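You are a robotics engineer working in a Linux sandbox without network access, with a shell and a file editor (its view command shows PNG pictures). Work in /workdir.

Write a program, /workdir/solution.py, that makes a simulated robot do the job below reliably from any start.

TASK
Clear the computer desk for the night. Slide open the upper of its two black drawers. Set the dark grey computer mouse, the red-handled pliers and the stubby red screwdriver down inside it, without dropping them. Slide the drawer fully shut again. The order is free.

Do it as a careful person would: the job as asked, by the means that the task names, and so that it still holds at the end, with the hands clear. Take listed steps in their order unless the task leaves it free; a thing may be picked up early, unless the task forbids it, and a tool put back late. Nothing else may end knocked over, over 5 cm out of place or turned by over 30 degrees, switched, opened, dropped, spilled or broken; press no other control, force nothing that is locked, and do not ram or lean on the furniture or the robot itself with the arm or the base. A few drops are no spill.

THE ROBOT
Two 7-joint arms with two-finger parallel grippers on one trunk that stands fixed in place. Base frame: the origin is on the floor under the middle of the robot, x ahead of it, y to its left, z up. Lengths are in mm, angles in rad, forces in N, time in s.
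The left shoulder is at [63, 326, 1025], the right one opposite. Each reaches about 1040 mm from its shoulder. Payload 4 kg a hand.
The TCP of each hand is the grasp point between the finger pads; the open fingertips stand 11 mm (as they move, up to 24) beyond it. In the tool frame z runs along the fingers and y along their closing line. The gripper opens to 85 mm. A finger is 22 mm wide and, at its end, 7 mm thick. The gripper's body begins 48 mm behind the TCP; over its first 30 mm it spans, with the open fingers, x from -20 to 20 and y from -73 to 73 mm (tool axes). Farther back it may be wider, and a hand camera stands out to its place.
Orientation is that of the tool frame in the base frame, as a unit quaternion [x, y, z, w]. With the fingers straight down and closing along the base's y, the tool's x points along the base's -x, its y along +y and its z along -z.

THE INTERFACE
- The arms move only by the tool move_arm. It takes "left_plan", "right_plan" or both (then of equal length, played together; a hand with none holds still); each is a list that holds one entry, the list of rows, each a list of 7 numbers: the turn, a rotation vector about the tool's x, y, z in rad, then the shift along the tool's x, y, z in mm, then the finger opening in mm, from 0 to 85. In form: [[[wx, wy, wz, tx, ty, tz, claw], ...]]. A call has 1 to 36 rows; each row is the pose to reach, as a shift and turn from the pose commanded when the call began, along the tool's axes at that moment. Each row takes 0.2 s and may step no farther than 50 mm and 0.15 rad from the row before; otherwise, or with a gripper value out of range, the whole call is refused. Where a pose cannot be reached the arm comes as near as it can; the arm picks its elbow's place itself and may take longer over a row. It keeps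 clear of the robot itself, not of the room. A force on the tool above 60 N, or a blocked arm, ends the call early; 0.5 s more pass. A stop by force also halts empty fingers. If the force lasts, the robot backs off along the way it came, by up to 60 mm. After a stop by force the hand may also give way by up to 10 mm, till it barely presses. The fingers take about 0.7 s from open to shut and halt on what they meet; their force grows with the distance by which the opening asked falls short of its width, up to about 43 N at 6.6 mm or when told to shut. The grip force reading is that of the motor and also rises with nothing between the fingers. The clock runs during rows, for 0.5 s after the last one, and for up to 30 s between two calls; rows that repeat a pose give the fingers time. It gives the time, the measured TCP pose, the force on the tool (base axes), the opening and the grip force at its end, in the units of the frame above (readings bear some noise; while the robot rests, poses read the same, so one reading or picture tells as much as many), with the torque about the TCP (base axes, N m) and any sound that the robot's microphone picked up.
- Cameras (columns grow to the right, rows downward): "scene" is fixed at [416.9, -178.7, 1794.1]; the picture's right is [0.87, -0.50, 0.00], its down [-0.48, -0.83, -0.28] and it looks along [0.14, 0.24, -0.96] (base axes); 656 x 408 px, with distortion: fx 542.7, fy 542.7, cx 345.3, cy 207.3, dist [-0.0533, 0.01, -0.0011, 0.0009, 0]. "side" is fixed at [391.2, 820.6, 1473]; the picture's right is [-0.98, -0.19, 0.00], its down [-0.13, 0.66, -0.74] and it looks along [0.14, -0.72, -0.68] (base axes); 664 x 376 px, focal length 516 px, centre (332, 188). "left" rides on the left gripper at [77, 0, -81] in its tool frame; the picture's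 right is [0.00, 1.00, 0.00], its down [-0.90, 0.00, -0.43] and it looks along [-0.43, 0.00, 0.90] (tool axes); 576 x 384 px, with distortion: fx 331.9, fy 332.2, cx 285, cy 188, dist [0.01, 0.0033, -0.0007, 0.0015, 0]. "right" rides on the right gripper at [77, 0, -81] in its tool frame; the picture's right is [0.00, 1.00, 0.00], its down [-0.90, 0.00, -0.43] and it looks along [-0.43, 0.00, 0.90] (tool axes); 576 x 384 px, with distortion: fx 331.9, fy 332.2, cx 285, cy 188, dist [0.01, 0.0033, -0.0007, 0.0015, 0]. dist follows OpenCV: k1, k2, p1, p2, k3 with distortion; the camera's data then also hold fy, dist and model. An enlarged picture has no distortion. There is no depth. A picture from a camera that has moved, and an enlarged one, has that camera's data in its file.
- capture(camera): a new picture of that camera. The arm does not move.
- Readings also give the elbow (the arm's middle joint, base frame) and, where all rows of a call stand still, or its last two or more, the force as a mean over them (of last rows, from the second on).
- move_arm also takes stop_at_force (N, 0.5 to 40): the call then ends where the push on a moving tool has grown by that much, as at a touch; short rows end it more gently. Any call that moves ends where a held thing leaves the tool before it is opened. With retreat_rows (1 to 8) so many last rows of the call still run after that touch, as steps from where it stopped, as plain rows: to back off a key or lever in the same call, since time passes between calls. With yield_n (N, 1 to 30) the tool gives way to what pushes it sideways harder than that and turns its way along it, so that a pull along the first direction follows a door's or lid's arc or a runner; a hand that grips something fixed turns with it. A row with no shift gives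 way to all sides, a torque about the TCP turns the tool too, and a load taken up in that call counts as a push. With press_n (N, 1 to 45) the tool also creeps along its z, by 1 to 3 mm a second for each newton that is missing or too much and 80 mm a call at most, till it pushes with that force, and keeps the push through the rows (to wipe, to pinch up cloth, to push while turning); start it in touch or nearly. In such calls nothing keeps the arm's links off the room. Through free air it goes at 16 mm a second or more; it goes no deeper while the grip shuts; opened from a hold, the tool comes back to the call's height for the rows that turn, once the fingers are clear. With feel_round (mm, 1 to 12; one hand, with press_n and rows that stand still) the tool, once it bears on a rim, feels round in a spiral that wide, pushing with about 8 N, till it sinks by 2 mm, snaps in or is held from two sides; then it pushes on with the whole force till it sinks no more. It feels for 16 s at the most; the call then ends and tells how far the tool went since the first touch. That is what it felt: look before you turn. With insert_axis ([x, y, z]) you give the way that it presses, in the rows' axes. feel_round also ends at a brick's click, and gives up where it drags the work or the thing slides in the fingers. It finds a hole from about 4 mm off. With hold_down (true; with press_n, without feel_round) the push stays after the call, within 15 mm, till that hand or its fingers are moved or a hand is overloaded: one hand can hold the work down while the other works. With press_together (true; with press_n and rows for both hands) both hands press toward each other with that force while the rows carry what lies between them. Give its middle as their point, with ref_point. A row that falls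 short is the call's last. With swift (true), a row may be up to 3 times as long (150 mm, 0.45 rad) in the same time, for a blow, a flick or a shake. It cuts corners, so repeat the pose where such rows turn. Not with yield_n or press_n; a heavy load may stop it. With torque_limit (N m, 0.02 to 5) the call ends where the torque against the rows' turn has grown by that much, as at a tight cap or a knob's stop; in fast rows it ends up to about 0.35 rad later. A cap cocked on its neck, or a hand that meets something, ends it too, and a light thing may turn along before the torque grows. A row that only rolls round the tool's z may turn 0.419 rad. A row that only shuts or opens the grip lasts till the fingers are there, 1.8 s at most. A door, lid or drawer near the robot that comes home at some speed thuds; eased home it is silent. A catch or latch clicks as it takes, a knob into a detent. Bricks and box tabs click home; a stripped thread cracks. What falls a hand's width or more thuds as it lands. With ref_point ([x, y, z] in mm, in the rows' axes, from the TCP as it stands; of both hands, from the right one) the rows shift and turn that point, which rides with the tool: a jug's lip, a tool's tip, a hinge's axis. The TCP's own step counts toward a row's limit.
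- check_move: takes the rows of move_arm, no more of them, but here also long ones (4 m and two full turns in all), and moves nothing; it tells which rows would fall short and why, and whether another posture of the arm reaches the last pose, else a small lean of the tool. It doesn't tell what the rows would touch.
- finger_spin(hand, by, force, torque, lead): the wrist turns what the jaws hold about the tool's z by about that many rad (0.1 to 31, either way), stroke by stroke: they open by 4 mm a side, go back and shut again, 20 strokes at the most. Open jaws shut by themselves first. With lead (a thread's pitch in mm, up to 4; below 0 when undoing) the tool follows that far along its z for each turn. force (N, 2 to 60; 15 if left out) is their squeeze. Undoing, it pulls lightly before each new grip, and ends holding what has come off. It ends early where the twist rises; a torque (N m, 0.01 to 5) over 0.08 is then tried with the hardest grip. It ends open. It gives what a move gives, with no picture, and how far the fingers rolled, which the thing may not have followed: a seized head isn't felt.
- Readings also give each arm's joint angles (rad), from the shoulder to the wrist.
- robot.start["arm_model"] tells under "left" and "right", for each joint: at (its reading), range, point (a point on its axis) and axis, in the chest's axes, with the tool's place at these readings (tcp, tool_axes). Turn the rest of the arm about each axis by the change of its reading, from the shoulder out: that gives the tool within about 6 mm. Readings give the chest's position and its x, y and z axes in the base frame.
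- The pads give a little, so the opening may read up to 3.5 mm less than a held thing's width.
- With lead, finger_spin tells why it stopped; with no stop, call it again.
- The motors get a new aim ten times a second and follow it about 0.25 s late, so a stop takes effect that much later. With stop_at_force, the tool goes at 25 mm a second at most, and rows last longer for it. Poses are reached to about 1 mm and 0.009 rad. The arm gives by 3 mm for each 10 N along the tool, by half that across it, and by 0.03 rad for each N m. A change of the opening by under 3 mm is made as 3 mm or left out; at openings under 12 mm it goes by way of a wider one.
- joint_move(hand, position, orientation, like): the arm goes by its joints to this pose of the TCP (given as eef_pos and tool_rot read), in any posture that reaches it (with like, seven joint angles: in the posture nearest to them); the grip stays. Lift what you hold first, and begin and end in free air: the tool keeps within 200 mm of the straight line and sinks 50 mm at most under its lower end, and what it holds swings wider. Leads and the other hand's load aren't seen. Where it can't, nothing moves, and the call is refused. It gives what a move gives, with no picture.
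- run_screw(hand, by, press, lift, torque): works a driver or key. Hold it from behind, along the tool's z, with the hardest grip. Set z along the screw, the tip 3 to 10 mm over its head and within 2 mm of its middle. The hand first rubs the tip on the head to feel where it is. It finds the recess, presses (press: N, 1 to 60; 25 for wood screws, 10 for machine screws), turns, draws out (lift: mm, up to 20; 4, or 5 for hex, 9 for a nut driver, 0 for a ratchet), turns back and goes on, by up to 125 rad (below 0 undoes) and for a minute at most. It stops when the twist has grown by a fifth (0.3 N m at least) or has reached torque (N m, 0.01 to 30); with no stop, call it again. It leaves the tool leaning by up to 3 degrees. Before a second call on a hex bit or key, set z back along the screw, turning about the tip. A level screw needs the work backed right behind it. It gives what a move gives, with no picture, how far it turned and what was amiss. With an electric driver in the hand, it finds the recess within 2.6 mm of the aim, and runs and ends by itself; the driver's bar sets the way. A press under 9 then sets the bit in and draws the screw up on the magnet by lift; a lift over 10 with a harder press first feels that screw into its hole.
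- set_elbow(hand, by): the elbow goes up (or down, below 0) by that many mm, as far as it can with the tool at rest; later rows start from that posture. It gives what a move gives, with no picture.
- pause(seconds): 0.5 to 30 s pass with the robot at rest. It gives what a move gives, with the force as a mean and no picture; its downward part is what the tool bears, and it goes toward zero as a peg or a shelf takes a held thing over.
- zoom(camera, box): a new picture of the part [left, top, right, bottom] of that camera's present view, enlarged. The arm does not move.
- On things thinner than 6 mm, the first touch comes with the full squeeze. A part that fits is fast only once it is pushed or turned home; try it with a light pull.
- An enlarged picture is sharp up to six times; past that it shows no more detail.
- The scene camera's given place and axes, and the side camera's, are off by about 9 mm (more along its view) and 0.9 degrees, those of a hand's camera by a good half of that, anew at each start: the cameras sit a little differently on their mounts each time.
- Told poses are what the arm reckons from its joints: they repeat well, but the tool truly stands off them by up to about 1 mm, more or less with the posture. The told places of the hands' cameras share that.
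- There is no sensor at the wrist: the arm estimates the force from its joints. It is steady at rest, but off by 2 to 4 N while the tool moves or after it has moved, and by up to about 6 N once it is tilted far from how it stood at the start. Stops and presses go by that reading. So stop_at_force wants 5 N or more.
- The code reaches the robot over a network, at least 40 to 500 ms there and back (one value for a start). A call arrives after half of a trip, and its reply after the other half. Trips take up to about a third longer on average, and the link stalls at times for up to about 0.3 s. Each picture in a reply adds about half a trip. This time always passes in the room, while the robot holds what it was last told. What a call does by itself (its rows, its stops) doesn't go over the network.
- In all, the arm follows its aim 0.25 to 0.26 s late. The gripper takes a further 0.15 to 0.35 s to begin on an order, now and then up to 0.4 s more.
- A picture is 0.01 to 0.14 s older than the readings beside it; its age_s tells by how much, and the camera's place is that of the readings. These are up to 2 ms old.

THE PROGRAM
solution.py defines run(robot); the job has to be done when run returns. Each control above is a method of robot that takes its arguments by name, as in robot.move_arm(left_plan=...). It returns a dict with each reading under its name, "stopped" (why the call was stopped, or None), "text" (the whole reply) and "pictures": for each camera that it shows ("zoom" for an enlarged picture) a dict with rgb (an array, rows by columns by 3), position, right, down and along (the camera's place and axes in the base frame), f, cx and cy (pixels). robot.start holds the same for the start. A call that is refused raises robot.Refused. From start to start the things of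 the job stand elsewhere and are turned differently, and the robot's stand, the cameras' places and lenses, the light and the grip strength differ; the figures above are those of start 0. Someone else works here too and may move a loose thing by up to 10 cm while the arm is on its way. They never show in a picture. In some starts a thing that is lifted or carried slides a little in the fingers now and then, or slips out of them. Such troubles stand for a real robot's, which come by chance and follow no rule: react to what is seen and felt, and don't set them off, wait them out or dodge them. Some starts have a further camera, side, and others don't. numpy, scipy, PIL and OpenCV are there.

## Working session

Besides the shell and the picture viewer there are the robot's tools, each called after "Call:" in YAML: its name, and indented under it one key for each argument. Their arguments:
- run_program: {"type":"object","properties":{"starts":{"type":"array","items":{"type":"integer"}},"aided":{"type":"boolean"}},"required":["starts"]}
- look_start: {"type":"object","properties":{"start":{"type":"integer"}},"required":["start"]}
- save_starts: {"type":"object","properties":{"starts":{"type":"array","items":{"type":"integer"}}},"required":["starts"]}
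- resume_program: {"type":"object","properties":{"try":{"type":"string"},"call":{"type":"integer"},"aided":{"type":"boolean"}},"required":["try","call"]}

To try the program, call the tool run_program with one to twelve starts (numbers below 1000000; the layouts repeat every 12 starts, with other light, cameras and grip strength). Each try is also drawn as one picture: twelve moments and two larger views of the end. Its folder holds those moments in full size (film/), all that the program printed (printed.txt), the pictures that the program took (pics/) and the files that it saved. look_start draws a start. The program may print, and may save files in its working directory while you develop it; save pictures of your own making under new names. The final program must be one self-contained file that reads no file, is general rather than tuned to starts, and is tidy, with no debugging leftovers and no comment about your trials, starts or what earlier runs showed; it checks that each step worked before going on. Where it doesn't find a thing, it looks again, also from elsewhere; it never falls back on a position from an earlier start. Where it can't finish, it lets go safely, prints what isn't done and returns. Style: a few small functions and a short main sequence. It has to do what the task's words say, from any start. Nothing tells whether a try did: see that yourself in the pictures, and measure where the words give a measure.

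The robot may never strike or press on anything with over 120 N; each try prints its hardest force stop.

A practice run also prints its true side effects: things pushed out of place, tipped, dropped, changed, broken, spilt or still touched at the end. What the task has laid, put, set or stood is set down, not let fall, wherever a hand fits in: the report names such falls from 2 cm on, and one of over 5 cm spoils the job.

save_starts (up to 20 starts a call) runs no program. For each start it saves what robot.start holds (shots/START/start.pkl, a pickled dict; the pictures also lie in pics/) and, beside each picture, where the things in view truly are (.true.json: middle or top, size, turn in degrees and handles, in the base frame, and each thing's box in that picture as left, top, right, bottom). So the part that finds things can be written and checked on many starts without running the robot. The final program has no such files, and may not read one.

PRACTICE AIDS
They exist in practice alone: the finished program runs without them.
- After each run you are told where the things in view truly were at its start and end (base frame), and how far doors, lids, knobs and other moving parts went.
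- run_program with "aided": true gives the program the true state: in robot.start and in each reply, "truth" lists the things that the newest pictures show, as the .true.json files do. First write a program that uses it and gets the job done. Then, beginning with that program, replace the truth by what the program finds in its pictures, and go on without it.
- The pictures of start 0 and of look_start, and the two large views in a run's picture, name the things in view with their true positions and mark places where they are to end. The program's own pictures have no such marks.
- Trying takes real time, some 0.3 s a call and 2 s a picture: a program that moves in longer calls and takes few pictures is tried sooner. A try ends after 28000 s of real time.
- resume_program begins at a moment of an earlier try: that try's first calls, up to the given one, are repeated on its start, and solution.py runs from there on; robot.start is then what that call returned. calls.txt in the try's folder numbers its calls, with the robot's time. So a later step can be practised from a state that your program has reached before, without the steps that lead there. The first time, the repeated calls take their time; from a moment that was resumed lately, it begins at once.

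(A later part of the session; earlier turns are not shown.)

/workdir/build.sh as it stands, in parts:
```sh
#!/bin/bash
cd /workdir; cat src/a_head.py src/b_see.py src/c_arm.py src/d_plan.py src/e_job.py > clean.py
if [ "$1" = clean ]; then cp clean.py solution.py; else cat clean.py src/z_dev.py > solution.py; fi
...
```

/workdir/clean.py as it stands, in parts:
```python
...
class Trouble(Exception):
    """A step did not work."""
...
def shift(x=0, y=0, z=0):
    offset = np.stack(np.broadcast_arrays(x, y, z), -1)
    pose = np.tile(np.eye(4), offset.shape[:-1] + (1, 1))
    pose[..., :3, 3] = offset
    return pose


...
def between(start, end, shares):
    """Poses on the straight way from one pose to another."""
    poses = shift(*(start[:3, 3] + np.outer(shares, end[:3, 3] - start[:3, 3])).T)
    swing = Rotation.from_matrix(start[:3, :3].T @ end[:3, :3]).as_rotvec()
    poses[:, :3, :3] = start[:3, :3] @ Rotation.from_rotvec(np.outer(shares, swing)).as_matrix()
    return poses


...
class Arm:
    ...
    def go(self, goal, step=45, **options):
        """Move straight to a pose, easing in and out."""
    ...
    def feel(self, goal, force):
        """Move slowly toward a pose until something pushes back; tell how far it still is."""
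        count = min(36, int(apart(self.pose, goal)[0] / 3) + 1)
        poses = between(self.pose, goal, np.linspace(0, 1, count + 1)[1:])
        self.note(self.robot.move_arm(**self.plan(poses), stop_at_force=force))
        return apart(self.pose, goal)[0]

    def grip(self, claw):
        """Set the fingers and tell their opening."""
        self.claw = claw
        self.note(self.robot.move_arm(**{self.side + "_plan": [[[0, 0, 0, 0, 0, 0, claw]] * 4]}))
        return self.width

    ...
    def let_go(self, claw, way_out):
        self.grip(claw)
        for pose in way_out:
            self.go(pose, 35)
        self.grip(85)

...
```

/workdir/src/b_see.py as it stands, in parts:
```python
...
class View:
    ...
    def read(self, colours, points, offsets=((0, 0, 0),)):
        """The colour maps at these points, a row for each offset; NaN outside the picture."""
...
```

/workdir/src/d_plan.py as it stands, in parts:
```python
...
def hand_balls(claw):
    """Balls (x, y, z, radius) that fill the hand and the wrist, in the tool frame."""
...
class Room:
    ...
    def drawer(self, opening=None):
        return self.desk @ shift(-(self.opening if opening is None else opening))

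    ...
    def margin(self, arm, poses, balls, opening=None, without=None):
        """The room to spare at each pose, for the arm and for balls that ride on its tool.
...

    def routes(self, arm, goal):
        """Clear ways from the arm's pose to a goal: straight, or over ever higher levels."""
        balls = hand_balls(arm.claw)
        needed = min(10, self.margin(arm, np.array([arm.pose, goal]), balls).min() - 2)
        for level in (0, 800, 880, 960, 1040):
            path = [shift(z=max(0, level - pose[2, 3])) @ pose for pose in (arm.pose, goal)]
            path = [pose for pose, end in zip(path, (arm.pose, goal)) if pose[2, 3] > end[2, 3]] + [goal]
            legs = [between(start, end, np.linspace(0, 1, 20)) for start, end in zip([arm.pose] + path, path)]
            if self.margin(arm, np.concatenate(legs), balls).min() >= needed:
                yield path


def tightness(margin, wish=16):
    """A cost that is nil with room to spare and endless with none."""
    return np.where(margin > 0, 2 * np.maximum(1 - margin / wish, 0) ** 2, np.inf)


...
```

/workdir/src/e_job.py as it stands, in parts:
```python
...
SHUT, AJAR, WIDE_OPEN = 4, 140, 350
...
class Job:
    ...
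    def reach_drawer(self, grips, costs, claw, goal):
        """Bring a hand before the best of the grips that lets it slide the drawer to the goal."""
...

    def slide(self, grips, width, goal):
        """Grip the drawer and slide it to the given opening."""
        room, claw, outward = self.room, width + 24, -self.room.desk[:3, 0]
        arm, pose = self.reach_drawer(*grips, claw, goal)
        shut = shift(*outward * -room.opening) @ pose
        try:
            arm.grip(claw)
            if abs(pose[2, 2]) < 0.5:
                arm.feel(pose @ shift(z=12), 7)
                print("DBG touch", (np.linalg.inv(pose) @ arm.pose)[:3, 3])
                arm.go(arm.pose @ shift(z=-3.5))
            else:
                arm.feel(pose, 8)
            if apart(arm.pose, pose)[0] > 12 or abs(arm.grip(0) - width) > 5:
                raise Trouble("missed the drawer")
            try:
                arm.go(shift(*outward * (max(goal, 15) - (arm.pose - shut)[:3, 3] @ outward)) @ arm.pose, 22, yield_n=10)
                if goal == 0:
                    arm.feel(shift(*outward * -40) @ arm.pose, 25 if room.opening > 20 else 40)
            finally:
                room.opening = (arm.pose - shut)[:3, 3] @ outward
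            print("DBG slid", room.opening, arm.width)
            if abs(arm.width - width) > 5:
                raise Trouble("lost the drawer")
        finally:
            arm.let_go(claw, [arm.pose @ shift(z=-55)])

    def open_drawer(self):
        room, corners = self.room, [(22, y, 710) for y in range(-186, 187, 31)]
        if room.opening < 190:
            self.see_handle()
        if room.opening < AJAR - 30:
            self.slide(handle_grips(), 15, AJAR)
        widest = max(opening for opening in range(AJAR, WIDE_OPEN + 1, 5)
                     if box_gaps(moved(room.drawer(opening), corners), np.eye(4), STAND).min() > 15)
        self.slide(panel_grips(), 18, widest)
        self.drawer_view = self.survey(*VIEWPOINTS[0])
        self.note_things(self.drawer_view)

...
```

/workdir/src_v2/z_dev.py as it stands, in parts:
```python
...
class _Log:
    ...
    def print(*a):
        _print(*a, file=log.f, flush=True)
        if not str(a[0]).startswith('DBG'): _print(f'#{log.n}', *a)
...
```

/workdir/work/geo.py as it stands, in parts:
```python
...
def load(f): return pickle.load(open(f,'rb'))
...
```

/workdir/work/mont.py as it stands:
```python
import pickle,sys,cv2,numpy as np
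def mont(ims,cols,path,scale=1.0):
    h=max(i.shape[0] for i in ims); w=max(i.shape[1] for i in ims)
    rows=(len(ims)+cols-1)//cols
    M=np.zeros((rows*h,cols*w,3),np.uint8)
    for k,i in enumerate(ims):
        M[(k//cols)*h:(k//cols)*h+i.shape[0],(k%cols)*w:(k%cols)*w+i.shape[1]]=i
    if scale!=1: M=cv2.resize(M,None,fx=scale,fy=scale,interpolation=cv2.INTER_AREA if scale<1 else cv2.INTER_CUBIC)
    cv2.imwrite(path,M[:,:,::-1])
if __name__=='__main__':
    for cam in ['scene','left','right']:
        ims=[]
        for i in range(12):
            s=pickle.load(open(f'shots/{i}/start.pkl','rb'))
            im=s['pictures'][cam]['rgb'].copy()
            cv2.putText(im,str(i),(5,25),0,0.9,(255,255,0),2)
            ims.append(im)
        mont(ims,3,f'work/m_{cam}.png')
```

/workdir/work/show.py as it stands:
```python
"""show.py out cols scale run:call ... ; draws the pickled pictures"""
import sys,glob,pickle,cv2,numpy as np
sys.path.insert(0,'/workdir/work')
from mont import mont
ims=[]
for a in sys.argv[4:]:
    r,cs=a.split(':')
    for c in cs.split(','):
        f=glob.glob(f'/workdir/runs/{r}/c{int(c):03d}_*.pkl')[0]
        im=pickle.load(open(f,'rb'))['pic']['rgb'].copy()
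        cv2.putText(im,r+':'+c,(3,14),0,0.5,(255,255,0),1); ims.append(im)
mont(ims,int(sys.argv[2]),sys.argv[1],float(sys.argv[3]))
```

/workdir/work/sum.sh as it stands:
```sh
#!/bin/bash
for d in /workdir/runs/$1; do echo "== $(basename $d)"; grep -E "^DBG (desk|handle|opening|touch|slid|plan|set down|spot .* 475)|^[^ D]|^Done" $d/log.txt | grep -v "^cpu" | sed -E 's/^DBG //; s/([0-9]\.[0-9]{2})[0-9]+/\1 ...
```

```bash
cd /workdir && python3 - <<'EOF'
s=open('src/d_plan.py').read()
a=s.index('    def routes('); b=s.index('def tightness(')
s=s[:a]+'''    def routes(self, arm, goal):
        """Clear ways from the arm's pose to a goal: straight, or over ever higher levels, turning there or on the way."""
        balls, ends = hand_balls(arm.claw), np.array([arm.pose, goal])
        needed = min(10, self.margin(arm, ends, balls).min() - 2)
        for level, early in [(0, 0), *itertools.product((800, 880, 960, 1040), (0.4, 0))]:
            tops = between(*ends, [early, 1 - early])
            tops[:, :2, 3], tops[:, 2, 3] = ends[:, :2, 3], level
            path = [*tops[ends[:, 2, 3] < level], goal]
            legs = [between(start, end, np.linspace(0, 1, 20)) for start, end in zip([arm.pose] + path, path)]
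            if self.margin(arm, np.concatenate(legs), balls).min() >= needed:
                yield path


'''+s[b:]
open('src/d_plan.py','w').write(s)
s=open('src/e_job.py').read()
a=s.index('    def slide('); b=s.index('    def open_drawer(')
s=s[:a]+'''    def grip_drawer(self, arm, pose, width):
        """Feel the way to a grip and shut the fingers. A touch on the shut drawer tells where the desk truly is."""
        room = self.room
        if abs(pose[2, 2]) < 0.5:
            arm.feel(pose @ shift(z=18), 7)
            depth = (arm.pose - pose)[:3, 3] @ room.desk[:3, 0] - 2
            print("DBG touch", depth)
            if room.opening <= SHUT and abs(depth) < 14:
                room.desk, room.opening = room.drawer() @ shift(depth), 0
                pose = shift(*room.desk[:3, 0] * depth) @ pose
            arm.go(arm.pose @ shift(z=-3.5))
        else:
            arm.feel(pose, 8)
        if (arm.pose - pose)[:3, 3] @ pose[:3, 2] < -12 or abs(arm.grip(0) - width) > 5:
            raise Trouble("missed the drawer")
        return shift(*room.desk[:3, 0] * room.opening) @ pose

    def slide(self, grips, width, goal):
        """Grip the drawer and slide it to the given opening."""
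        room, claw, outward = self.room, width + 24, -self.room.desk[:3, 0]
        arm, pose = self.reach_drawer(*grips, claw, goal)
        try:
            arm.grip(claw)
            shut = self.grip_drawer(arm, pose, width)
            try:
                arm.go(shift(*outward * (max(goal, 15) - (arm.pose - shut)[:3, 3] @ outward)) @ arm.pose, 22, yield_n=10)
                if goal == 0:
                    arm.feel(shift(*outward * -40) @ arm.pose, 25 if room.opening > 20 else 40)
            finally:
                room.opening = (arm.pose - shut)[:3, 3] @ outward
            print("DBG slid", room.opening, arm.width)
            if abs(arm.width - width) > 5:
                raise Trouble("lost the drawer")
        finally:
            arm.let_go(claw, [arm.pose @ shift(z=-55)])

'''+s[b:]
open('src/e_job.py','w').write(s)
EOF
./build.sh
```

```text
812 clean.py
```

Call:
run_program:
  starts: [200,201,202,203,204,205,206,207,208,209,210,211]

```text
start 200: the program ran to its end; ended at 424 s after 172 calls; force stops 0; side effects: none; picture: runs/012_start200/film.png
truly, at the start (base frame, mm): desk upper drawer middle [952.0, 45.0, 542.0], slid to 0.0 (shut 0.0, open 362.0); computer mouse middle [870.0, -30.0, 770.0], turned 0.0 degrees; pliers middle [886.0, 76.0, 762.0], turned 0.0 degrees; stubby screwdriver middle [957.0, -115.0, 769.0], turned -28.0 degrees
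truly, at the end (base frame, mm): desk upper drawer middle [952.0, 45.0, 542.0], slid to 0.1 (shut 0.0, open 362.0); computer mouse middle [1124.0, 4.0, 495.0], turned 10.0 degrees; pliers middle [1119.0, 149.0, 483.0], turned 25.0 degrees; stubby screwdriver middle [911.0, -43.0, 486.0], turned -74.0 degrees
truly, parts that move: desk upper drawer slides from 0 (shut) to 362 (open) mm: 0 at the start, 0 to 340.7 on the way, 0.1 at the end; pliers' moving handle turns from 0 (shut) to 25 (open) degrees: -0 at the start, -0 to -0 on the way, 0 at the end; desk lower drawer slides from 0 (shut) to 362 (open) mm: 0 at the start, 0 to 0 on the way, 0 at the end; keyboard enter key slides from 0 (shut) to 3 (open) mm: -0 at the start, -0 to -0 on the way, -0 at the end; monitor power button slides from 0 (shut) to 3 (open) mm: -0 at the start, -0 to -0 on the way, -0 at the end
#172 Done.
#172 cpu 24

start 201: the program ran to its end; ended at 409 s after 178 calls; force stops 0; side effects: none; picture: runs/012_start201/film.png
truly, at the start (base frame, mm): desk upper drawer middle [952.0, 95.0, 542.0], slid to 0.0 (shut 0.0, open 362.0); computer mouse middle [870.0, 20.0, 770.0], turned 0.0 degrees; pliers middle [886.0, 126.0, 762.0], turned 0.0 degrees; stubby screwdriver middle [929.0, -68.0, 769.0], turned -92.0 degrees
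truly, at the end (base frame, mm): desk upper drawer middle [952.0, 95.0, 542.0], slid to 0.0 (shut 0.0, open 362.0); computer mouse middle [1109.0, 14.0, 495.0], turned -32.0 degrees; pliers middle [1103.0, 206.0, 479.0], turned 24.0 degrees; stubby screwdriver middle [954.0, 171.0, 499.0], turned -82.0 degrees
truly, parts that move: desk upper drawer slides from 0 (shut) to 362 (open) mm: 0 at the start, 0 to 345.9 on the way, 0 at the end; pliers' moving handle turns from 0 (shut) to 25 (open) degrees: -0 at the start, -0 to -0 on the way, 0 at the end; desk lower drawer slides from 0 (shut) to 362 (open) mm: 0 at the start, 0 to 0 on the way, 0 at the end; keyboard enter key slides from 0 (shut) to 3 (open) mm: -0 at the start, -0 to -0 on the way, -0 at the end; monitor power button slides from 0 (shut) to 3 (open) mm: -0 at the start, -0 to -0 on the way, -0 at the end
#95 stow: things have moved at the screwdriver
#178 Done.
#178 cpu 24

start 202: the program ran to its end; ended at 405 s after 172 calls; force stops 0; side effects: none; picture: runs/012_start202/film.png
truly, at the start (base frame, mm): desk upper drawer middle [902.0, 45.0, 542.0], slid to 0.0 (shut 0.0, open 362.0); computer mouse middle [820.0, -30.0, 770.0], turned 0.0 degrees; pliers middle [836.0, 76.0, 762.0], turned 0.0 degrees; stubby screwdriver middle [862.0, -121.0, 769.0], turned -83.0 degrees; loose cable tie middle [799.0, 29.0, 754.0]; pliers' moving handle middle [817.0, 21.0, 764.0], turned to -0.0 degrees (shut 0.0, open 25.0); keyboard enter key middle [874.0, 311.0, 774.0], slid to -0.0 (shut 0.0, open 3.0)
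truly, at the end (base frame, mm): desk upper drawer middle [902.0, 45.0, 542.0], slid to 0.1 (shut 0.0, open 362.0); computer mouse middle [1012.0, 120.0, 495.0], turned 25.0 degrees; pliers middle [974.0, 37.0, 492.0], turned -25.0 degrees; stubby screwdriver middle [1058.0, 29.0, 487.0], turned -37.0 degrees
truly, parts that move: desk upper drawer slides from 0 (shut) to 362 (open) mm: 0 at the start, 0 to 342.4 on the way, 0.1 at the end; pliers' moving handle turns from 0 (shut) to 25 (open) degrees: -0 at the start, -0 to -0 on the way, 0 at the end; keyboard enter key slides from 0 (shut) to 3 (open) mm: -0 at the start, -0 to -0 on the way, -0 at the end; desk lower drawer slides from 0 (shut) to 362 (open) mm: 0 at the start, 0 to 0 on the way, 0 at the end; monitor power button slides from 0 (shut) to 3 (open) mm: -0 at the start, -0 to -0 on the way, -0 at the end
#172 Done.
#172 cpu 24

start 203: the program ran to its end; ended at 382 s after 151 calls; force stops 0; side effects: none; picture: runs/012_start203/film.png
truly, at the start (base frame, mm): desk upper drawer middle [952.0, 45.0, 542.0], slid to 0.0 (shut 0.0, open 362.0); computer mouse middle [870.0, -30.0, 770.0], turned 0.0 degrees; pliers middle [886.0, 76.0, 762.0], turned 0.0 degrees; stubby screwdriver middle [850.0, -119.0, 769.0], turned 130.0 degrees
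truly, at the end (base frame, mm): desk upper drawer middle [952.0, 45.0, 542.0], slid to 0.0 (shut 0.0, open 362.0); computer mouse middle [1128.0, -8.0, 495.0], turned -6.0 degrees; pliers middle [1106.0, 150.0, 479.0], turned 32.0 degrees; stubby screwdriver middle [991.0, -35.0, 499.0], turned 113.0 degrees
truly, parts that move: desk upper drawer slides from 0 (shut) to 362 (open) mm: 0 at the start, 0 to 348.5 on the way, 0 at the end; pliers' moving handle turns from 0 (shut) to 25 (open) degrees: -0 at the start, -0 to -0 on the way, 0 at the end; desk lower drawer slides from 0 (shut) to 362 (open) mm: 0 at the start, 0 to 0 on the way, 0 at the end; keyboard enter key slides from 0 (shut) to 3 (open) mm: -0 at the start, -0 to -0 on the way, -0 at the end; monitor power button slides from 0 (shut) to 3 (open) mm: -0 at the start, -0 to -0 on the way, -0 at the end
#151 Done.
#151 cpu 21

start 204: the program ran to its end; ended at 127 s after 38 calls; force stops 0; side effects: none; picture: runs/012_start204/film.png
truly, at the start (base frame, mm): desk upper drawer middle [902.0, 95.0, 542.0], slid to 0.0 (shut 0.0, open 362.0); computer mouse middle [820.0, 20.0, 770.0], turned 0.0 degrees; pliers middle [836.0, 126.0, 762.0], turned 0.0 degrees; stubby screwdriver middle [893.0, -50.0, 769.0], turned 168.0 degrees; loose cable tie middle [799.0, 79.0, 754.0]
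truly, at the end (base frame, mm): desk upper drawer middle [902.0, 95.0, 542.0], slid to 0.0 (shut 0.0, open 362.0); computer mouse middle [820.0, 20.0, 770.0], turned 0.0 degrees; pliers middle [836.0, 126.0, 762.0], turned 0.0 degrees; stubby screwdriver middle [893.0, -50.0, 769.0], turned 168.0 degrees; computer power button middle [904.0, 697.0, 1085.0], slid to -0.0 (shut 0.0, open 3.0)
truly, parts that move: desk upper drawer slides from 0 (shut) to 362 (open) mm: 0 at the start, 0 to 0 on the way, 0 at the end; computer power button slides from 0 (shut) to 3 (open) mm: -0 at the start, -0 to -0 on the way, -0 at the end; pliers' moving handle turns from 0 (shut) to 25 (open) degrees: -0 at the start, -0 to -0 on the way, -0 at the end; keyboard enter key slides from 0 (shut) to 3 (open) mm: -0 at the start, -0 to -0 on the way, -0 at the end; desk lower drawer slides from 0 (shut) to 362 (open) mm: 0 at the start, 0 to 0 on the way, 0 at the end
#11 open_drawer: the left hand fell short
#23 open_drawer: the left hand fell short
#35 open_drawer: the left hand fell short
#38 Not done: put the pliers into the drawer; put the mouse into the drawer; put the screwdriver into the drawer
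#38 cpu 2

start 205: the program ran to its end; ended at 369 s after 151 calls; force stops 0; side effects: none; picture: runs/012_start205/film.png
truly, at the start (base frame, mm): desk upper drawer middle [952.0, 45.0, 542.0], slid to 0.0 (shut 0.0, open 362.0); computer mouse middle [870.0, -30.0, 770.0], turned 0.0 degrees; pliers middle [886.0, 76.0, 762.0], turned 0.0 degrees; stubby screwdriver middle [918.0, -133.0, 769.0], turned -169.0 degrees
truly, at the end (base frame, mm): desk upper drawer middle [952.0, 45.0, 542.0], slid to 0.1 (shut 0.0, open 362.0); computer mouse middle [1088.0, 121.0, 487.0], turned 26.0 degrees; pliers middle [1133.0, -1.0, 479.0], turned -25.0 degrees; stubby screwdriver middle [968.0, 118.0, 499.0], turned -108.0 degrees
truly, parts that move: desk upper drawer slides from 0 (shut) to 362 (open) mm: 0 at the start, 0 to 342.3 on the way, 0.1 at the end; pliers' moving handle turns from 0 (shut) to 25 (open) degrees: -0 at the start, -0 to 0.9 on the way, 0.9 at the end; desk lower drawer slides from 0 (shut) to 362 (open) mm: 0 at the start, 0 to 0 on the way, 0 at the end; keyboard enter key slides from 0 (shut) to 3 (open) mm: -0 at the start, -0 to -0 on the way, -0 at the end; monitor power button slides from 0 (shut) to 3 (open) mm: -0 at the start, -0 to -0 on the way, -0 at the end
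#151 Done.
#151 cpu 20

start 206: the program ran to its end; ended at 354 s after 151 calls; force stops 0; side effects: none; picture: runs/012_start206/film.png
truly, at the start (base frame, mm): desk upper drawer middle [952.0, 45.0, 542.0], slid to 0.0 (shut 0.0, open 362.0); computer mouse middle [870.0, -30.0, 770.0], turned 0.0 degrees; pliers middle [886.0, 76.0, 762.0], turned 0.0 degrees; stubby screwdriver middle [844.0, -122.0, 769.0], turned 174.0 degrees
truly, at the end (base frame, mm): desk upper drawer middle [952.0, 45.0, 542.0], slid to 0.0 (shut 0.0, open 362.0); computer mouse middle [1132.0, -16.0, 495.0], turned -6.0 degrees; pliers middle [1128.0, 140.0, 482.0], turned 8.0 degrees; stubby screwdriver middle [920.0, -50.0, 487.0], turned 124.0 degrees
truly, parts that move: desk upper drawer slides from 0 (shut) to 362 (open) mm: 0 at the start, 0 to 345.8 on the way, 0 at the end; pliers' moving handle turns from 0 (shut) to 25 (open) degrees: -0 at the start, -0 to 0.2 on the way, 0 at the end; desk lower drawer slides from 0 (shut) to 362 (open) mm: 0 at the start, 0 to 0 on the way, 0 at the end; keyboard enter key slides from 0 (shut) to 3 (open) mm: -0 at the start, -0 to -0 on the way, -0 at the end; monitor power button slides from 0 (shut) to 3 (open) mm: -0 at the start, -0 to -0 on the way, -0 at the end
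#151 Done.
#151 cpu 20

start 207: the program ran to its end; ended at 375 s after 172 calls; force stops 0; side effects: none; picture: runs/012_start207/film.png
truly, at the start (base frame, mm): desk upper drawer middle [952.0, -5.0, 542.0], slid to 0.0 (shut 0.0, open 362.0); computer mouse middle [870.0, -80.0, 770.0], turned 0.0 degrees; pliers middle [886.0, 26.0, 762.0], turned 0.0 degrees; stubby screwdriver middle [982.0, -172.0, 769.0], turned 78.0 degrees
truly, at the end (base frame, mm): desk upper drawer middle [952.0, -5.0, 542.0], slid to 0.0 (shut 0.0, open 362.0); computer mouse middle [1127.0, -60.0, 495.0], turned -8.0 degrees; pliers middle [1123.0, 108.0, 483.0], turned 25.0 degrees; stubby screwdriver middle [870.0, -17.0, 484.0], turned 128.0 degrees
truly, parts that move: desk upper drawer slides from 0 (shut) to 362 (open) mm: 0 at the start, 0 to 345.4 on the way, 0 at the end; pliers' moving handle turns from 0 (shut) to 25 (open) degrees: -0 at the start, -0 to 0.3 on the way, 0.2 at the end; desk lower drawer slides from 0 (shut) to 362 (open) mm: 0 at the start, 0 to 0 on the way, 0 at the end; keyboard enter key slides from 0 (shut) to 3 (open) mm: -0 at the start, -0 to -0 on the way, -0 at the end; monitor power button slides from 0 (shut) to 3 (open) mm: -0 at the start, -0 to -0 on the way, -0 at the end
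#172 Done.
#172 cpu 23

start 208: the program ran to its end; ended at 337 s after 151 calls; force stops 0; side effects: none; picture: runs/012_start208/film.png
truly, at the start (base frame, mm): desk upper drawer middle [952.0, 95.0, 542.0], slid to 0.0 (shut 0.0, open 362.0); computer mouse middle [870.0, 20.0, 770.0], turned 0.0 degrees; pliers middle [886.0, 126.0, 762.0], turned 0.0 degrees; stubby screwdriver middle [916.0, -62.0, 769.0], turned 28.0 degrees
truly, at the end (base frame, mm): desk upper drawer middle [952.0, 95.0, 542.0], slid to 0.0 (shut 0.0, open 362.0); computer mouse middle [1130.0, 31.0, 495.0], turned -7.0 degrees; pliers middle [1102.0, 187.0, 489.0], turned 16.0 degrees; stubby screwdriver middle [986.0, 169.0, 499.0], turned 65.0 degrees
truly, parts that move: desk upper drawer slides from 0 (shut) to 362 (open) mm: 0 at the start, 0 to 345.1 on the way, 0 at the end; pliers' moving handle turns from 0 (shut) to 25 (open) degrees: -0 at the start, -0 to -0 on the way, 0 at the end; desk lower drawer slides from 0 (shut) to 362 (open) mm: 0 at the start, 0 to 0 on the way, 0 at the end; keyboard enter key slides from 0 (shut) to 3 (open) mm: -0 at the start, -0 to -0 on the way, -0 at the end; monitor power button slides from 0 (shut) to 3 (open) mm: -0 at the start, -0 to -0 on the way, -0 at the end
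#151 Done.
#151 cpu 19

start 209: the program ran to its end; ended at 362 s after 169 calls; force stops 0; side effects: none; picture: runs/012_start209/film.png
truly, at the start (base frame, mm): desk upper drawer middle [902.0, 45.0, 542.0], slid to 0.0 (shut 0.0, open 362.0); computer mouse middle [820.0, -30.0, 770.0], turned 0.0 degrees; pliers middle [836.0, 76.0, 762.0], turned 0.0 degrees; stubby screwdriver middle [808.0, -122.0, 769.0], turned 9.0 degrees; keyboard enter key middle [874.0, 311.0, 774.0], slid to -0.0 (shut 0.0, open 3.0); computer keyboard middle [863.0, 363.0, 765.0], turned -92.0 degrees; loose cable tie middle [799.0, 29.0, 754.0]
truly, at the end (base frame, mm): desk upper drawer middle [902.0, 45.0, 542.0], slid to 0.0 (shut 0.0, open 362.0); computer mouse middle [993.0, 151.0, 494.0], turned 64.0 degrees; pliers middle [972.0, 42.0, 492.0], turned -15.0 degrees; stubby screwdriver middle [1059.0, 68.0, 486.0], turned 22.0 degrees
truly, parts that move: desk upper drawer slides from 0 (shut) to 362 (open) mm: 0 at the start, 0 to 344.8 on the way, 0 at the end; keyboard enter key slides from 0 (shut) to 3 (open) mm: -0 at the start, -0 to -0 on the way, -0 at the end; pliers' moving handle turns from 0 (shut) to 25 (open) degrees: -0 at the start, -0 to -0 on the way, -0 at the end; desk lower drawer slides from 0 (shut) to 362 (open) mm: 0 at the start, 0 to 0 on the way, 0 at the end; monitor power button slides from 0 (shut) to 3 (open) mm: -0 at the start, -0 to -0 on the way, -0 at the end
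#169 Done.
#169 cpu 23

start 210: the program ran to its end; ended at 398 s after 151 calls; force stops 0; side effects: none; picture: runs/012_start210/film.png
truly, at the start (base frame, mm): desk upper drawer middle [902.0, 45.0, 542.0], slid to 0.0 (shut 0.0, open 362.0); computer mouse middle [820.0, -30.0, 770.0], turned 0.0 degrees; pliers middle [836.0, 76.0, 762.0], turned 0.0 degrees; stubby screwdriver middle [813.0, -113.0, 769.0], turned -145.0 degrees
truly, at the end (base frame, mm): desk upper drawer middle [902.0, 45.0, 542.0], slid to 0.0 (shut 0.0, open 362.0); computer mouse middle [1012.0, 122.0, 495.0], turned 26.0 degrees; pliers middle [971.0, 36.0, 492.0], turned -15.0 degrees; stubby screwdriver middle [897.0, 119.0, 499.0], turned -143.0 degrees
truly, parts that move: desk upper drawer slides from 0 (shut) to 362 (open) mm: 0 at the start, 0 to 341.2 on the way, 0 at the end; pliers' moving handle turns from 0 (shut) to 25 (open) degrees: -0 at the start, -0 to 0.1 on the way, -0 at the end; keyboard enter key slides from 0 (shut) to 3 (open) mm: -0 at the start, -0 to -0 on the way, -0 at the end; desk lower drawer slides from 0 (shut) to 362 (open) mm: 0 at the start, 0 to 0 on the way, 0 at the end; monitor power button slides from 0 (shut) to 3 (open) mm: -0 at the start, -0 to -0 on the way, -0 at the end
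#151 Done.
#151 cpu 22

start 211: the program ran to its end; ended at 314 s after 151 calls; force stops 0; side effects: none; picture: runs/012_start211/film.png
truly, at the start (base frame, mm): desk upper drawer middle [641.0, 634.0, 542.0], slid to 0.0 (shut 0.0, open 362.0); computer mouse middle [637.0, 523.0, 770.0], turned 45.0 degrees; pliers middle [847.0, 602.0, 759.0], turned -153.0 degrees; stubby screwdriver middle [700.0, 474.0, 769.0], turned 45.0 degrees; loose cable tie middle [580.0, 550.0, 754.0]; keyboard enter key middle [433.0, 803.0, 774.0], slid to -0.0 (shut 0.0, open 3.0); mouse mat middle [664.0, 551.0, 751.0], turned 45.0 degrees; loose cable tie middle [645.0, 680.0, 754.0]; loose cable tie middle [675.0, 636.0, 754.0]; computer keyboard middle [389.0, 832.0, 765.0], turned -47.0 degrees; loose data lead middle [512.0, 843.0, 778.0]; video plug middle [542.0, 876.0, 758.0], turned 15.0 degrees
truly, at the end (base frame, mm): desk upper drawer middle [641.0, 634.0, 542.0], slid to 0.2 (shut 0.0, open 362.0); computer mouse middle [634.0, 547.0, 495.0], turned 103.0 degrees; pliers middle [642.0, 636.0, 492.0], turned 149.0 degrees; stubby screwdriver middle [580.0, 662.0, 499.0], turned 102.0 degrees; loose cable tie middle [580.0, 550.0, 754.0]; mouse mat middle [664.0, 551.0, 751.0], turned 45.0 degrees; loose cable tie middle [675.0, 636.0, 754.0]; loose cable tie middle [645.0, 681.0, 754.0]; keyboard enter key middle [433.0, 803.0, 774.0], slid to -0.0 (shut 0.0, open 3.0); loose data lead middle [512.0, 843.0, 778.0]; computer keyboard middle [389.0, 832.0, 765.0], turned -47.0 degrees; video plug middle [542.0, 876.0, 758.0], turned 15.0 degrees
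truly, parts that move: desk upper drawer slides from 0 (shut) to 362 (open) mm: 0 at the start, 0 to 294.2 on the way, 0.2 at the end; keyboard enter key slides from 0 (shut) to 3 (open) mm: -0 at the start, -0 to -0 on the way, -0 at the end; pliers' moving handle turns from 0 (shut) to 25 (open) degrees: -0 at the start, -0 to 0.2 on the way, 0.1 at the end; desk lower drawer slides from 0 (shut) to 362 (open) mm: 0 at the start, 0 to 0 on the way, 0 at the end
#151 Done.
#151 cpu 22
```

```bash
cd /workdir; cut -c1-220 runs/012_start204/log.txt; work/sum.sh '012_start20[19]'; grep -n -B8 "things have moved" runs/012_start201/log.txt | cut -c1-200
```

```text
DBG mount [array([-3.44, -1.24,  7.78]), array([  6.91,   0.48, -13.32])]
  #1 join l t=9 p=[512, 521, 1025] F=[2.3, -0.2, 0.3] w=85.3 g=0.1 q=[-0.2, 0.2, 0.2, 1.8, -0.1, 0.8, 0.1]   
  #2 join r t=16 p=[511, -521, 1025] F=[-2.0, 1.3, -1.7] w=85.3 g=0.1 q=[-0.3, 0.2, 0.2, 1.8, -0.1, 0.8, 0.1]   
DBG desk [737.85  85.55   0.02] 0.7078789095335369
  #4 move l t=22 p=[547, 42, 1091] F=[1.6, 1.5, 1.9] w=85.3 g=0.1 q=[0.7, 0.3, -0.2, 1.8, 1.1, 0.8, -1.6]   
  #5 capture {'camera': 'left'}
DBG handle [730.14  83.38   0.01] 0.8734664511173329 [730.44  91.82   0.02] 0.8207867741584778
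DBG opening -0.42204807819200607
  #7 move l t=26 p=[511, 522, 1024] F=[0.5, 1.5, 0.7] w=85.3 g=0.0 q=[-0.2, 0.2, 0.2, 1.8, -0.1, 0.8, 0.1]   
  #8 join l t=27 p=[511, 521, 1024] F=[1.4, 1.2, -0.1] w=85.3 g=0.1 q=[-0.2, 0.2, 0.2, 1.8, -0.1, 0.7, 0.1]   
  #10 move l t=31 p=[669, 98, 800] F=[3.0, 2.5, 0.9] w=85.3 g=0.0 q=[1.4, 1.5, 1.2, 1.8, 0.6, -0.0, -1.2]   
  #11 move l t=38 p=[669, 98, 621] F=[1.6, 0.8, 2.8] w=85.3 g=0.1 q=[1.3, 2.0, 0.9, 1.6, 2.0, 0.8, -2.4]   
open_drawer: the left hand fell short
  #13 move l t=43 p=[511, 522, 1024] F=[1.3, 1.7, 0.8] w=85.3 g=0.1 q=[0.6, 0.4, 1.3, 1.8, 2.5, -0.9, -2.5]   
  #14 join l t=54 p=[511, 521, 1025] F=[-0.1, 1.6, -0.7] w=85.3 g=0.1 q=[-0.2, 0.2, 0.3, 1.8, -0.1, 0.8, 0.1]   
  #16 move l t=58 p=[542, 48, 1090] F=[0.9, 1.1, 1.3] w=85.3 g=0.1 q=[0.8, 0.2, -0.0, 1.8, 1.0, 0.8, -1.5]   
  #17 capture {'camera': 'left'}
DBG handle [729.45  90.27   0.01] 0.8806348760077294 [730.42  91.96   0.01] 0.8339473009109497
DBG opening -0.9848860977763813
  #19 move l t=62 p=[512, 522, 1027] F=[1.1, 1.1, 1.5] w=85.3 g=0.0 q=[-0.1, 0.2, 0.4, 1.8, -0.1, 0.7, 0.1]   
  #20 join l t=63 p=[511, 521, 1024] F=[2.6, 2.3, -0.7] w=85.3 g=0.1 q=[-0.2, 0.2, 0.2, 1.8, -0.1, 0.8, 0.1]   
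  #22 move l t=68 p=[670, 97, 802] F=[3.6, 2.4, 2.9] w=85.3 g=0.0 q=[1.4, 1.5, 1.2, 1.8, 0.6, -0.0, -1.2]   
  #23 move l t=74 p=[670, 98, 622] F=[1.9, 2.4, 2.5] w=85.3 g=0.1 q=[1.3, 2.0, 0.9, 1.6, 2.0, 0.8, -2.4]   
open_drawer: the left hand fell short
  #25 move l t=80 p=[512, 520, 1026] F=[3.2, 1.4, -0.2] w=85.3 g=0.1 q=[0.6, 0.4, 1.4, 1.8, 2.5, -0.9, -2.5]   
  #26 join l t=91 p=[511, 521, 1025] F=[2.1, 1.3, -0.8] w=85.3 g=0.0 q=[-0.2, 0.2, 0.2, 1.8, -0.1, 0.8, 0.1]   
  #28 move l t=95 p=[541, 49, 1090] F=[1.9, 1.9, 1.2] w=85.3 g=0.1 q=[0.8, 0.2, -0.1, 1.8, 1.1, 0.8, -1.6]   
  #29 capture {'camera': 'left'}
DBG handle [729.61  94.34   0.01] 0.8801669668644032 [730.83  92.29   0.01] 0.829793781042099
DBG opening -1.1919439471646975
  #31 move l t=100 p=[512, 521, 1024] F=[1.8, 1.6, 0.9] w=85.3 g=0.1 q=[-0.3, 0.2, 0.1, 1.8, -0.1, 0.7, 0.1]   
  #32 join l t=100 p=[511, 521, 1024] F=[1.7, 0.2, -0.4] w=85.3 g=0.0 q=[-0.2, 0.2, 0.2, 1.8, -0.1, 0.7, 0.1]   
  #34 move l t=105 p=[670, 98, 800] F=[2.7, 2.5, 1.6] w=85.3 g=0.1 q=[1.4, 1.5, 1.2, 1.8, 0.6, -0.0, -1.2]   
  #35 move l t=112 p=[670, 99, 621] F=[0.8, 1.7, 4.0] w=85.3 g=0.0 q=[1.3, 2.0, 0.9, 1.6, 2.0, 0.8, -2.4]   
open_drawer: the left hand fell short
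  #37 move l t=117 p=[511, 520, 1026] F=[1.7, 2.0, -0.4] w=85.3 g=0.1 q=[0.6, 0.4, 1.4, 1.8, 2.5, -0.9, -2.5]   
  #38 join l t=127 p=[511, 521, 1025] F=[1.4, 0.1, -0.1] w=85.3 g=0.1 q=[-0.2, 0.2, 0.2, 1.8, -0.1, 0.8, 0.1]   
Not done: put the pliers into the drawer; put the mouse into the drawer; put the screwdriver into the drawer
cpu 2
== 012_start201
desk [800.55 115.55 0.02] 0.86|handle [776.94 120.04 0.02] 0.83 [776.56 95.26 0.02] 0.80|opening 0.87|touch 4.80|slid 139.43 14.8|slid 348.21 16.0|plan pliers left 1.64 21 0 [ 0.63 -0. -0.78] |set down 1.52 21.8|spot pliers 475 [795.05 191.62 0.43] 0.85|plan mouse left 1.27 54 0 [ 0.54 -0. -0.84] |set down 12.31 53.4|spot mouse 475 [761.22 12.54 5.64] 0.73|plan screwdriver right 7.27 35 -0.5 [-0.77 0.45 -0.45] |stow: things have moved at the screwdriver|plan screwdriver right 8.09 35 -0.6 [-0.7 0.51 -0.5 ] |set down 5.78 42.5|plan screwdriver right 1.87 35 -0.20 [-0.76 0.15 -0.63] |set down 12.89 38.6|spot screwdriver 475 [608.44 164.08 4.81] 0.86|slid 140.77 16.0|touch 15.05|slid 0.51 14.8|handle [777.04 94.66 0.02] 0.84 [776.15 95.38 0.02] 0.81|opening 0.87|Done.|
checks failed: 0
== 012_start209
desk [726.6 66.95 0.03] 0.83|handle [727.71 71.73 0.02] 0.83 [728.3 48.33 0.02] 0.80|opening -0.08|touch 2.49|slid 138.66 14.8|slid 347.14 16.0|plan pliers left 1.43 21 0 [ 0.54 -0. -0.84] |set down 14.04 22.0|spot pliers 475 [655.02 4.86 6.03] 0.96|plan mouse right 0.95 54 0 [ 0.36 -0. -0.93] |set down 13.82 53.6|spot mouse 475 [648.85 142.71 0.84] 0.78|plan screwdriver right 0.06 35 0 [ 0.21 -0. -0.98] |set down -0.32 36.1|spot screwdriver 475 [629.81 49.72 3.12] 0.33|spot screwdriver 475 [714.15 68.71 0.46] 0.56|slid 142.02 16.0|touch 13.34|slid -1.06 14.8|handle [728.15 49.58 0.02] 0.83 [728.76 48.28 0.02] 0.80|opening -0.58|Done.|
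checks failed: 10
111-DBG spot mouse 475 [761.22  12.54   5.64] 0.73
112-  #91 move l t=220 p=[510, 520, 1026] F=[1.1, 0.1, 1.7] w=85.0 g=0.0 q=[-0.3, 0.2, 0.1, 1.8, -0.0, 0.8, 0.0]   
113-  #92 join l t=222 p=[511, 521, 1024] F=[0.3, 0.0, 2.6] w=85.0 g=0.2 q=[-0.2, 0.2, 0.2, 1.8, -0.1, 0.7, 0.1]   
114-  #94 move r t=227 p=[860, -142, 836] F=[-0.6, 2.9, -0.3] w=85.0 g=0.0 q=[-0.4, 1.4, -1.0, 1.0, -0.1, 0.5, 1.5]   
115-DBG plan screwdriver right 7.273230836592123 35 -0.5 [-0.77  0.45 -0.45] [[   0.72    0.52   -0.45]
116- [ 438.57 -113.84  777.21]]
117-  #95 capture {'camera': 'right'}
118-DBG spot screwdriver 753 [927.16 -66.58   4.72] 0.84
119:stow: things have moved at the screwdriver
```

View /workdir/runs/012_start204/film.png

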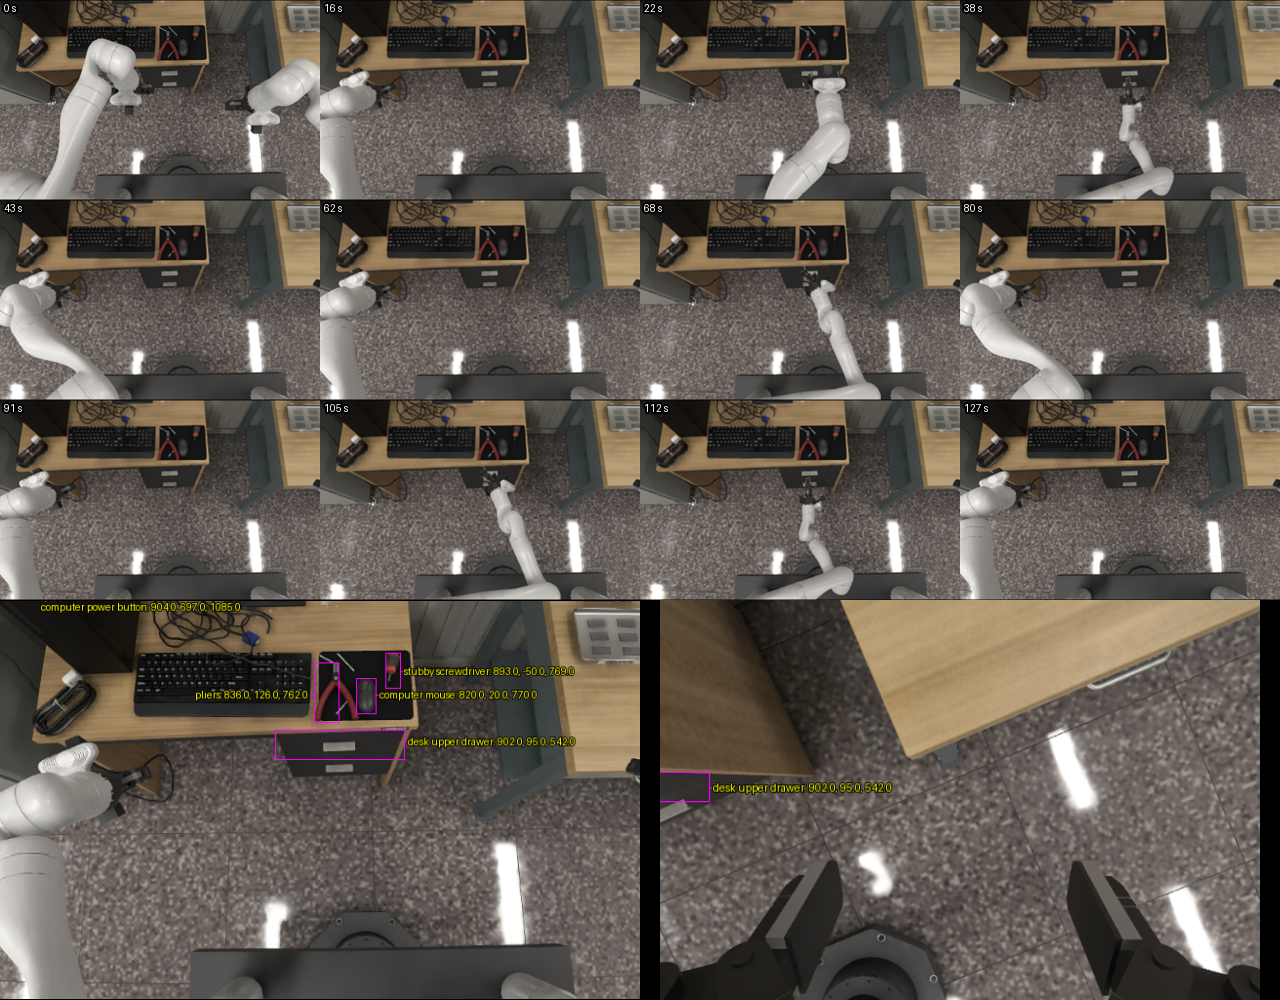

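```bash
cd /workdir && grep -n -A22 "plan screwdriver" runs/012_start209/log.txt | cut -c1-170 | tail -12; grep -n "spot screwdriver 475" -B3 runs/012_start209/log.txt | cut -c1-150; grep "check" runs/012_start209/log.txt | cut -c1-200 | head -4; python3 - <<'EOF'
import pickle
h=pickle.load(open('/workdir/runs/012_start204/hist.pkl','rb'))
for n,s,r in h:
    if n in (10,11): print(n, r['left_elbow'], r['text'][:300].replace('\n',' | '))
EOF
ls runs/012_start209 | grep pkl | tr '\n' ' '
```

```text
137-  #113 move r t=237 p=[780, -124, 843] F=[-1.3, -0.1, -4.0] w=36.1 g=42.4 q=[0.3, 1.1, 0.0, 0.7, 0.0, 1.2, -0.1]   
138-  #114 capture {'camera': 'right'}
139-  #115 move r t=239 p=[783, -40, 842] F=[-0.4, 0.7, -3.7] w=36.1 g=42.2 q=[0.4, 1.3, 0.0, 0.3, 0.0, 1.4, -0.2]   
140-  #116 capture {'camera': 'right'}
141-  #117 move r t=242 p=[481, 46, 842] F=[-1.7, 0.3, -2.7] w=36.1 g=41.8 q=[0.8, 0.7, 0.0, 1.6, 0.1, 0.7, -0.4]   
142-  #118 capture {'camera': 'right'}
143-  #119 move r t=246 p=[651, 49, 558] F=[-2.9, 1.1, -3.5] w=36.1 g=42.0 q=[0.6, 1.4, -0.0, 0.9, 0.1, 0.6, -0.2]   
144-  #120 capture {'camera': 'right'}
145-  #121 move r t=253 p=[690, 50, 497] F=[-2.1, 0.4, 0.2] w=36.1 g=41.6 q=[0.5, 1.7, -0.0, 0.6, 0.1, 0.7, -0.2] {'stop': 6} stopped in row 27 (right hand): TOUCH 
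146-DBG set down -0.32296138961709175 36.1
147-  #122 move r t=254 p=[689, 50, 497] F=[-0.6, 0.8, -2.0] w=57.8 g=0.0 q=[0.5, 1.7, -0.0, 0.6, 0.1, 0.7, -0.2]   
148-  #123 move r t=256 p=[652, 50, 558] F=[-0.1, 1.5, -0.6] w=57.8 g=0.1 q=[0.6, 1.4, -0.0, 0.9, 0.1, 0.6, -0.2]   
150-  #125 move r t=262 p=[480, 46, 842] F=[-0.9, 0.7, -3.0] w=85.1 g=0.0 q=[0.8, 0.7, 0.0, 1.6, 0.1, 0.7, -0.4]   
151-  #126 capture {'camera': 'right'}
152-DBG spot screwdriver 753 [954.49 292.06   6.4 ] 0.0
153:DBG spot screwdriver 475 [629.81  49.72   3.12] 0.33
--
156-  #131 move l t=274 p=[542, 4, 1090] F=[1.0, 1.3, 0.4] w=85.1 g=0.0 q=[0.8, 0.3, -0.2, 1.7, 1.1, 0.9, -1.6]   
157-  #132 capture {'camera': 'left'}
158-DBG spot screwdriver 753 [961.87 285.94   1.69] 0.23
159:DBG spot screwdriver 475 [714.15  68.71   0.46] 0.56
  #94 check right hand would fall short: row 4 (row 4: joint 4 at its end (1 is at the shoulder); short by 8.0 mm and 0.017 rad; another posture of the arm reaches the last pose)
  #95 check right hand would fall short: row 4 (row 4: joint 4 at its end (1 is at the shoulder); short by 8.0 mm and 0.017 rad; another posture of the arm reaches the last pose)
  #96 check right hand would fall short: row 4 (row 4: joint 4 at its end (1 is at the shoulder); short by 7.0 mm and 0.017 rad; another posture of the arm reaches the last pose)
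  #97 check right hand would fall short: row 4 (row 4: joint 4 at its end (1 is at the shoulder); short by 7.0 mm and 0.017 rad; another posture of the arm reaches the last pose)
10 [128.9, -83.9, 1054.1] t: 31.2 | left_eef_pos: [669.4, 97.6, 800.3] | left_tool_rot: [0.79, -0.275, 0.435, -0.332] | left_ft_force: [3.0, 2.5, 0.9] | left_torque: [-0.45, 0.55, -0.07] | left_grip_width: 85.3 | left_grasp_force: 0.0 | left_joint angles: [1.428, 1.487, 1.175, 1.777, 0.606, -0.016, -1.18] | left_elbow: [128.9, -83.9, 1054.1
11 [153.9, -37.9, 843.0] t: 38.0 | left_eef_pos: [668.8, 97.8, 620.8] | left_tool_rot: [0.543, -0.508, 0.497, -0.447] | left_ft_force: [1.6, 0.8, 2.8] | left_torque: [-0.15, 0.68, 0.1] | left_grip_width: 85.3 | left_grasp_force: 0.1 | left_joint angles: [1.34, 2.005, 0.859, 1.576, 1.974, 0.764, -2.386] | left_elbow: [153.9, -37.9, 843.0] | l
c005_left.pkl c038_left.pkl c044_left.pkl c046_left.pkl c052_left.pkl c054_left.pkl c056_left.pkl c058_left.pkl c064_left.pkl c070_right.pkl c072_right.pkl c078_right.pkl c080_right.pkl c082_right.pkl c084_right.pkl c090_right.pkl c106_right.pkl c108_right.pkl c114_right.pkl c116_right.pkl c118_right.pkl c120_right.pkl c126_right.pkl c132_left.pkl c166_left.pkl hist.pkl 
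```

```bash
cd /workdir && python3 work/show.py work/v.png 3 0.75 012_start209:38,120,126,132,90,64
```

```text
(no output)
```

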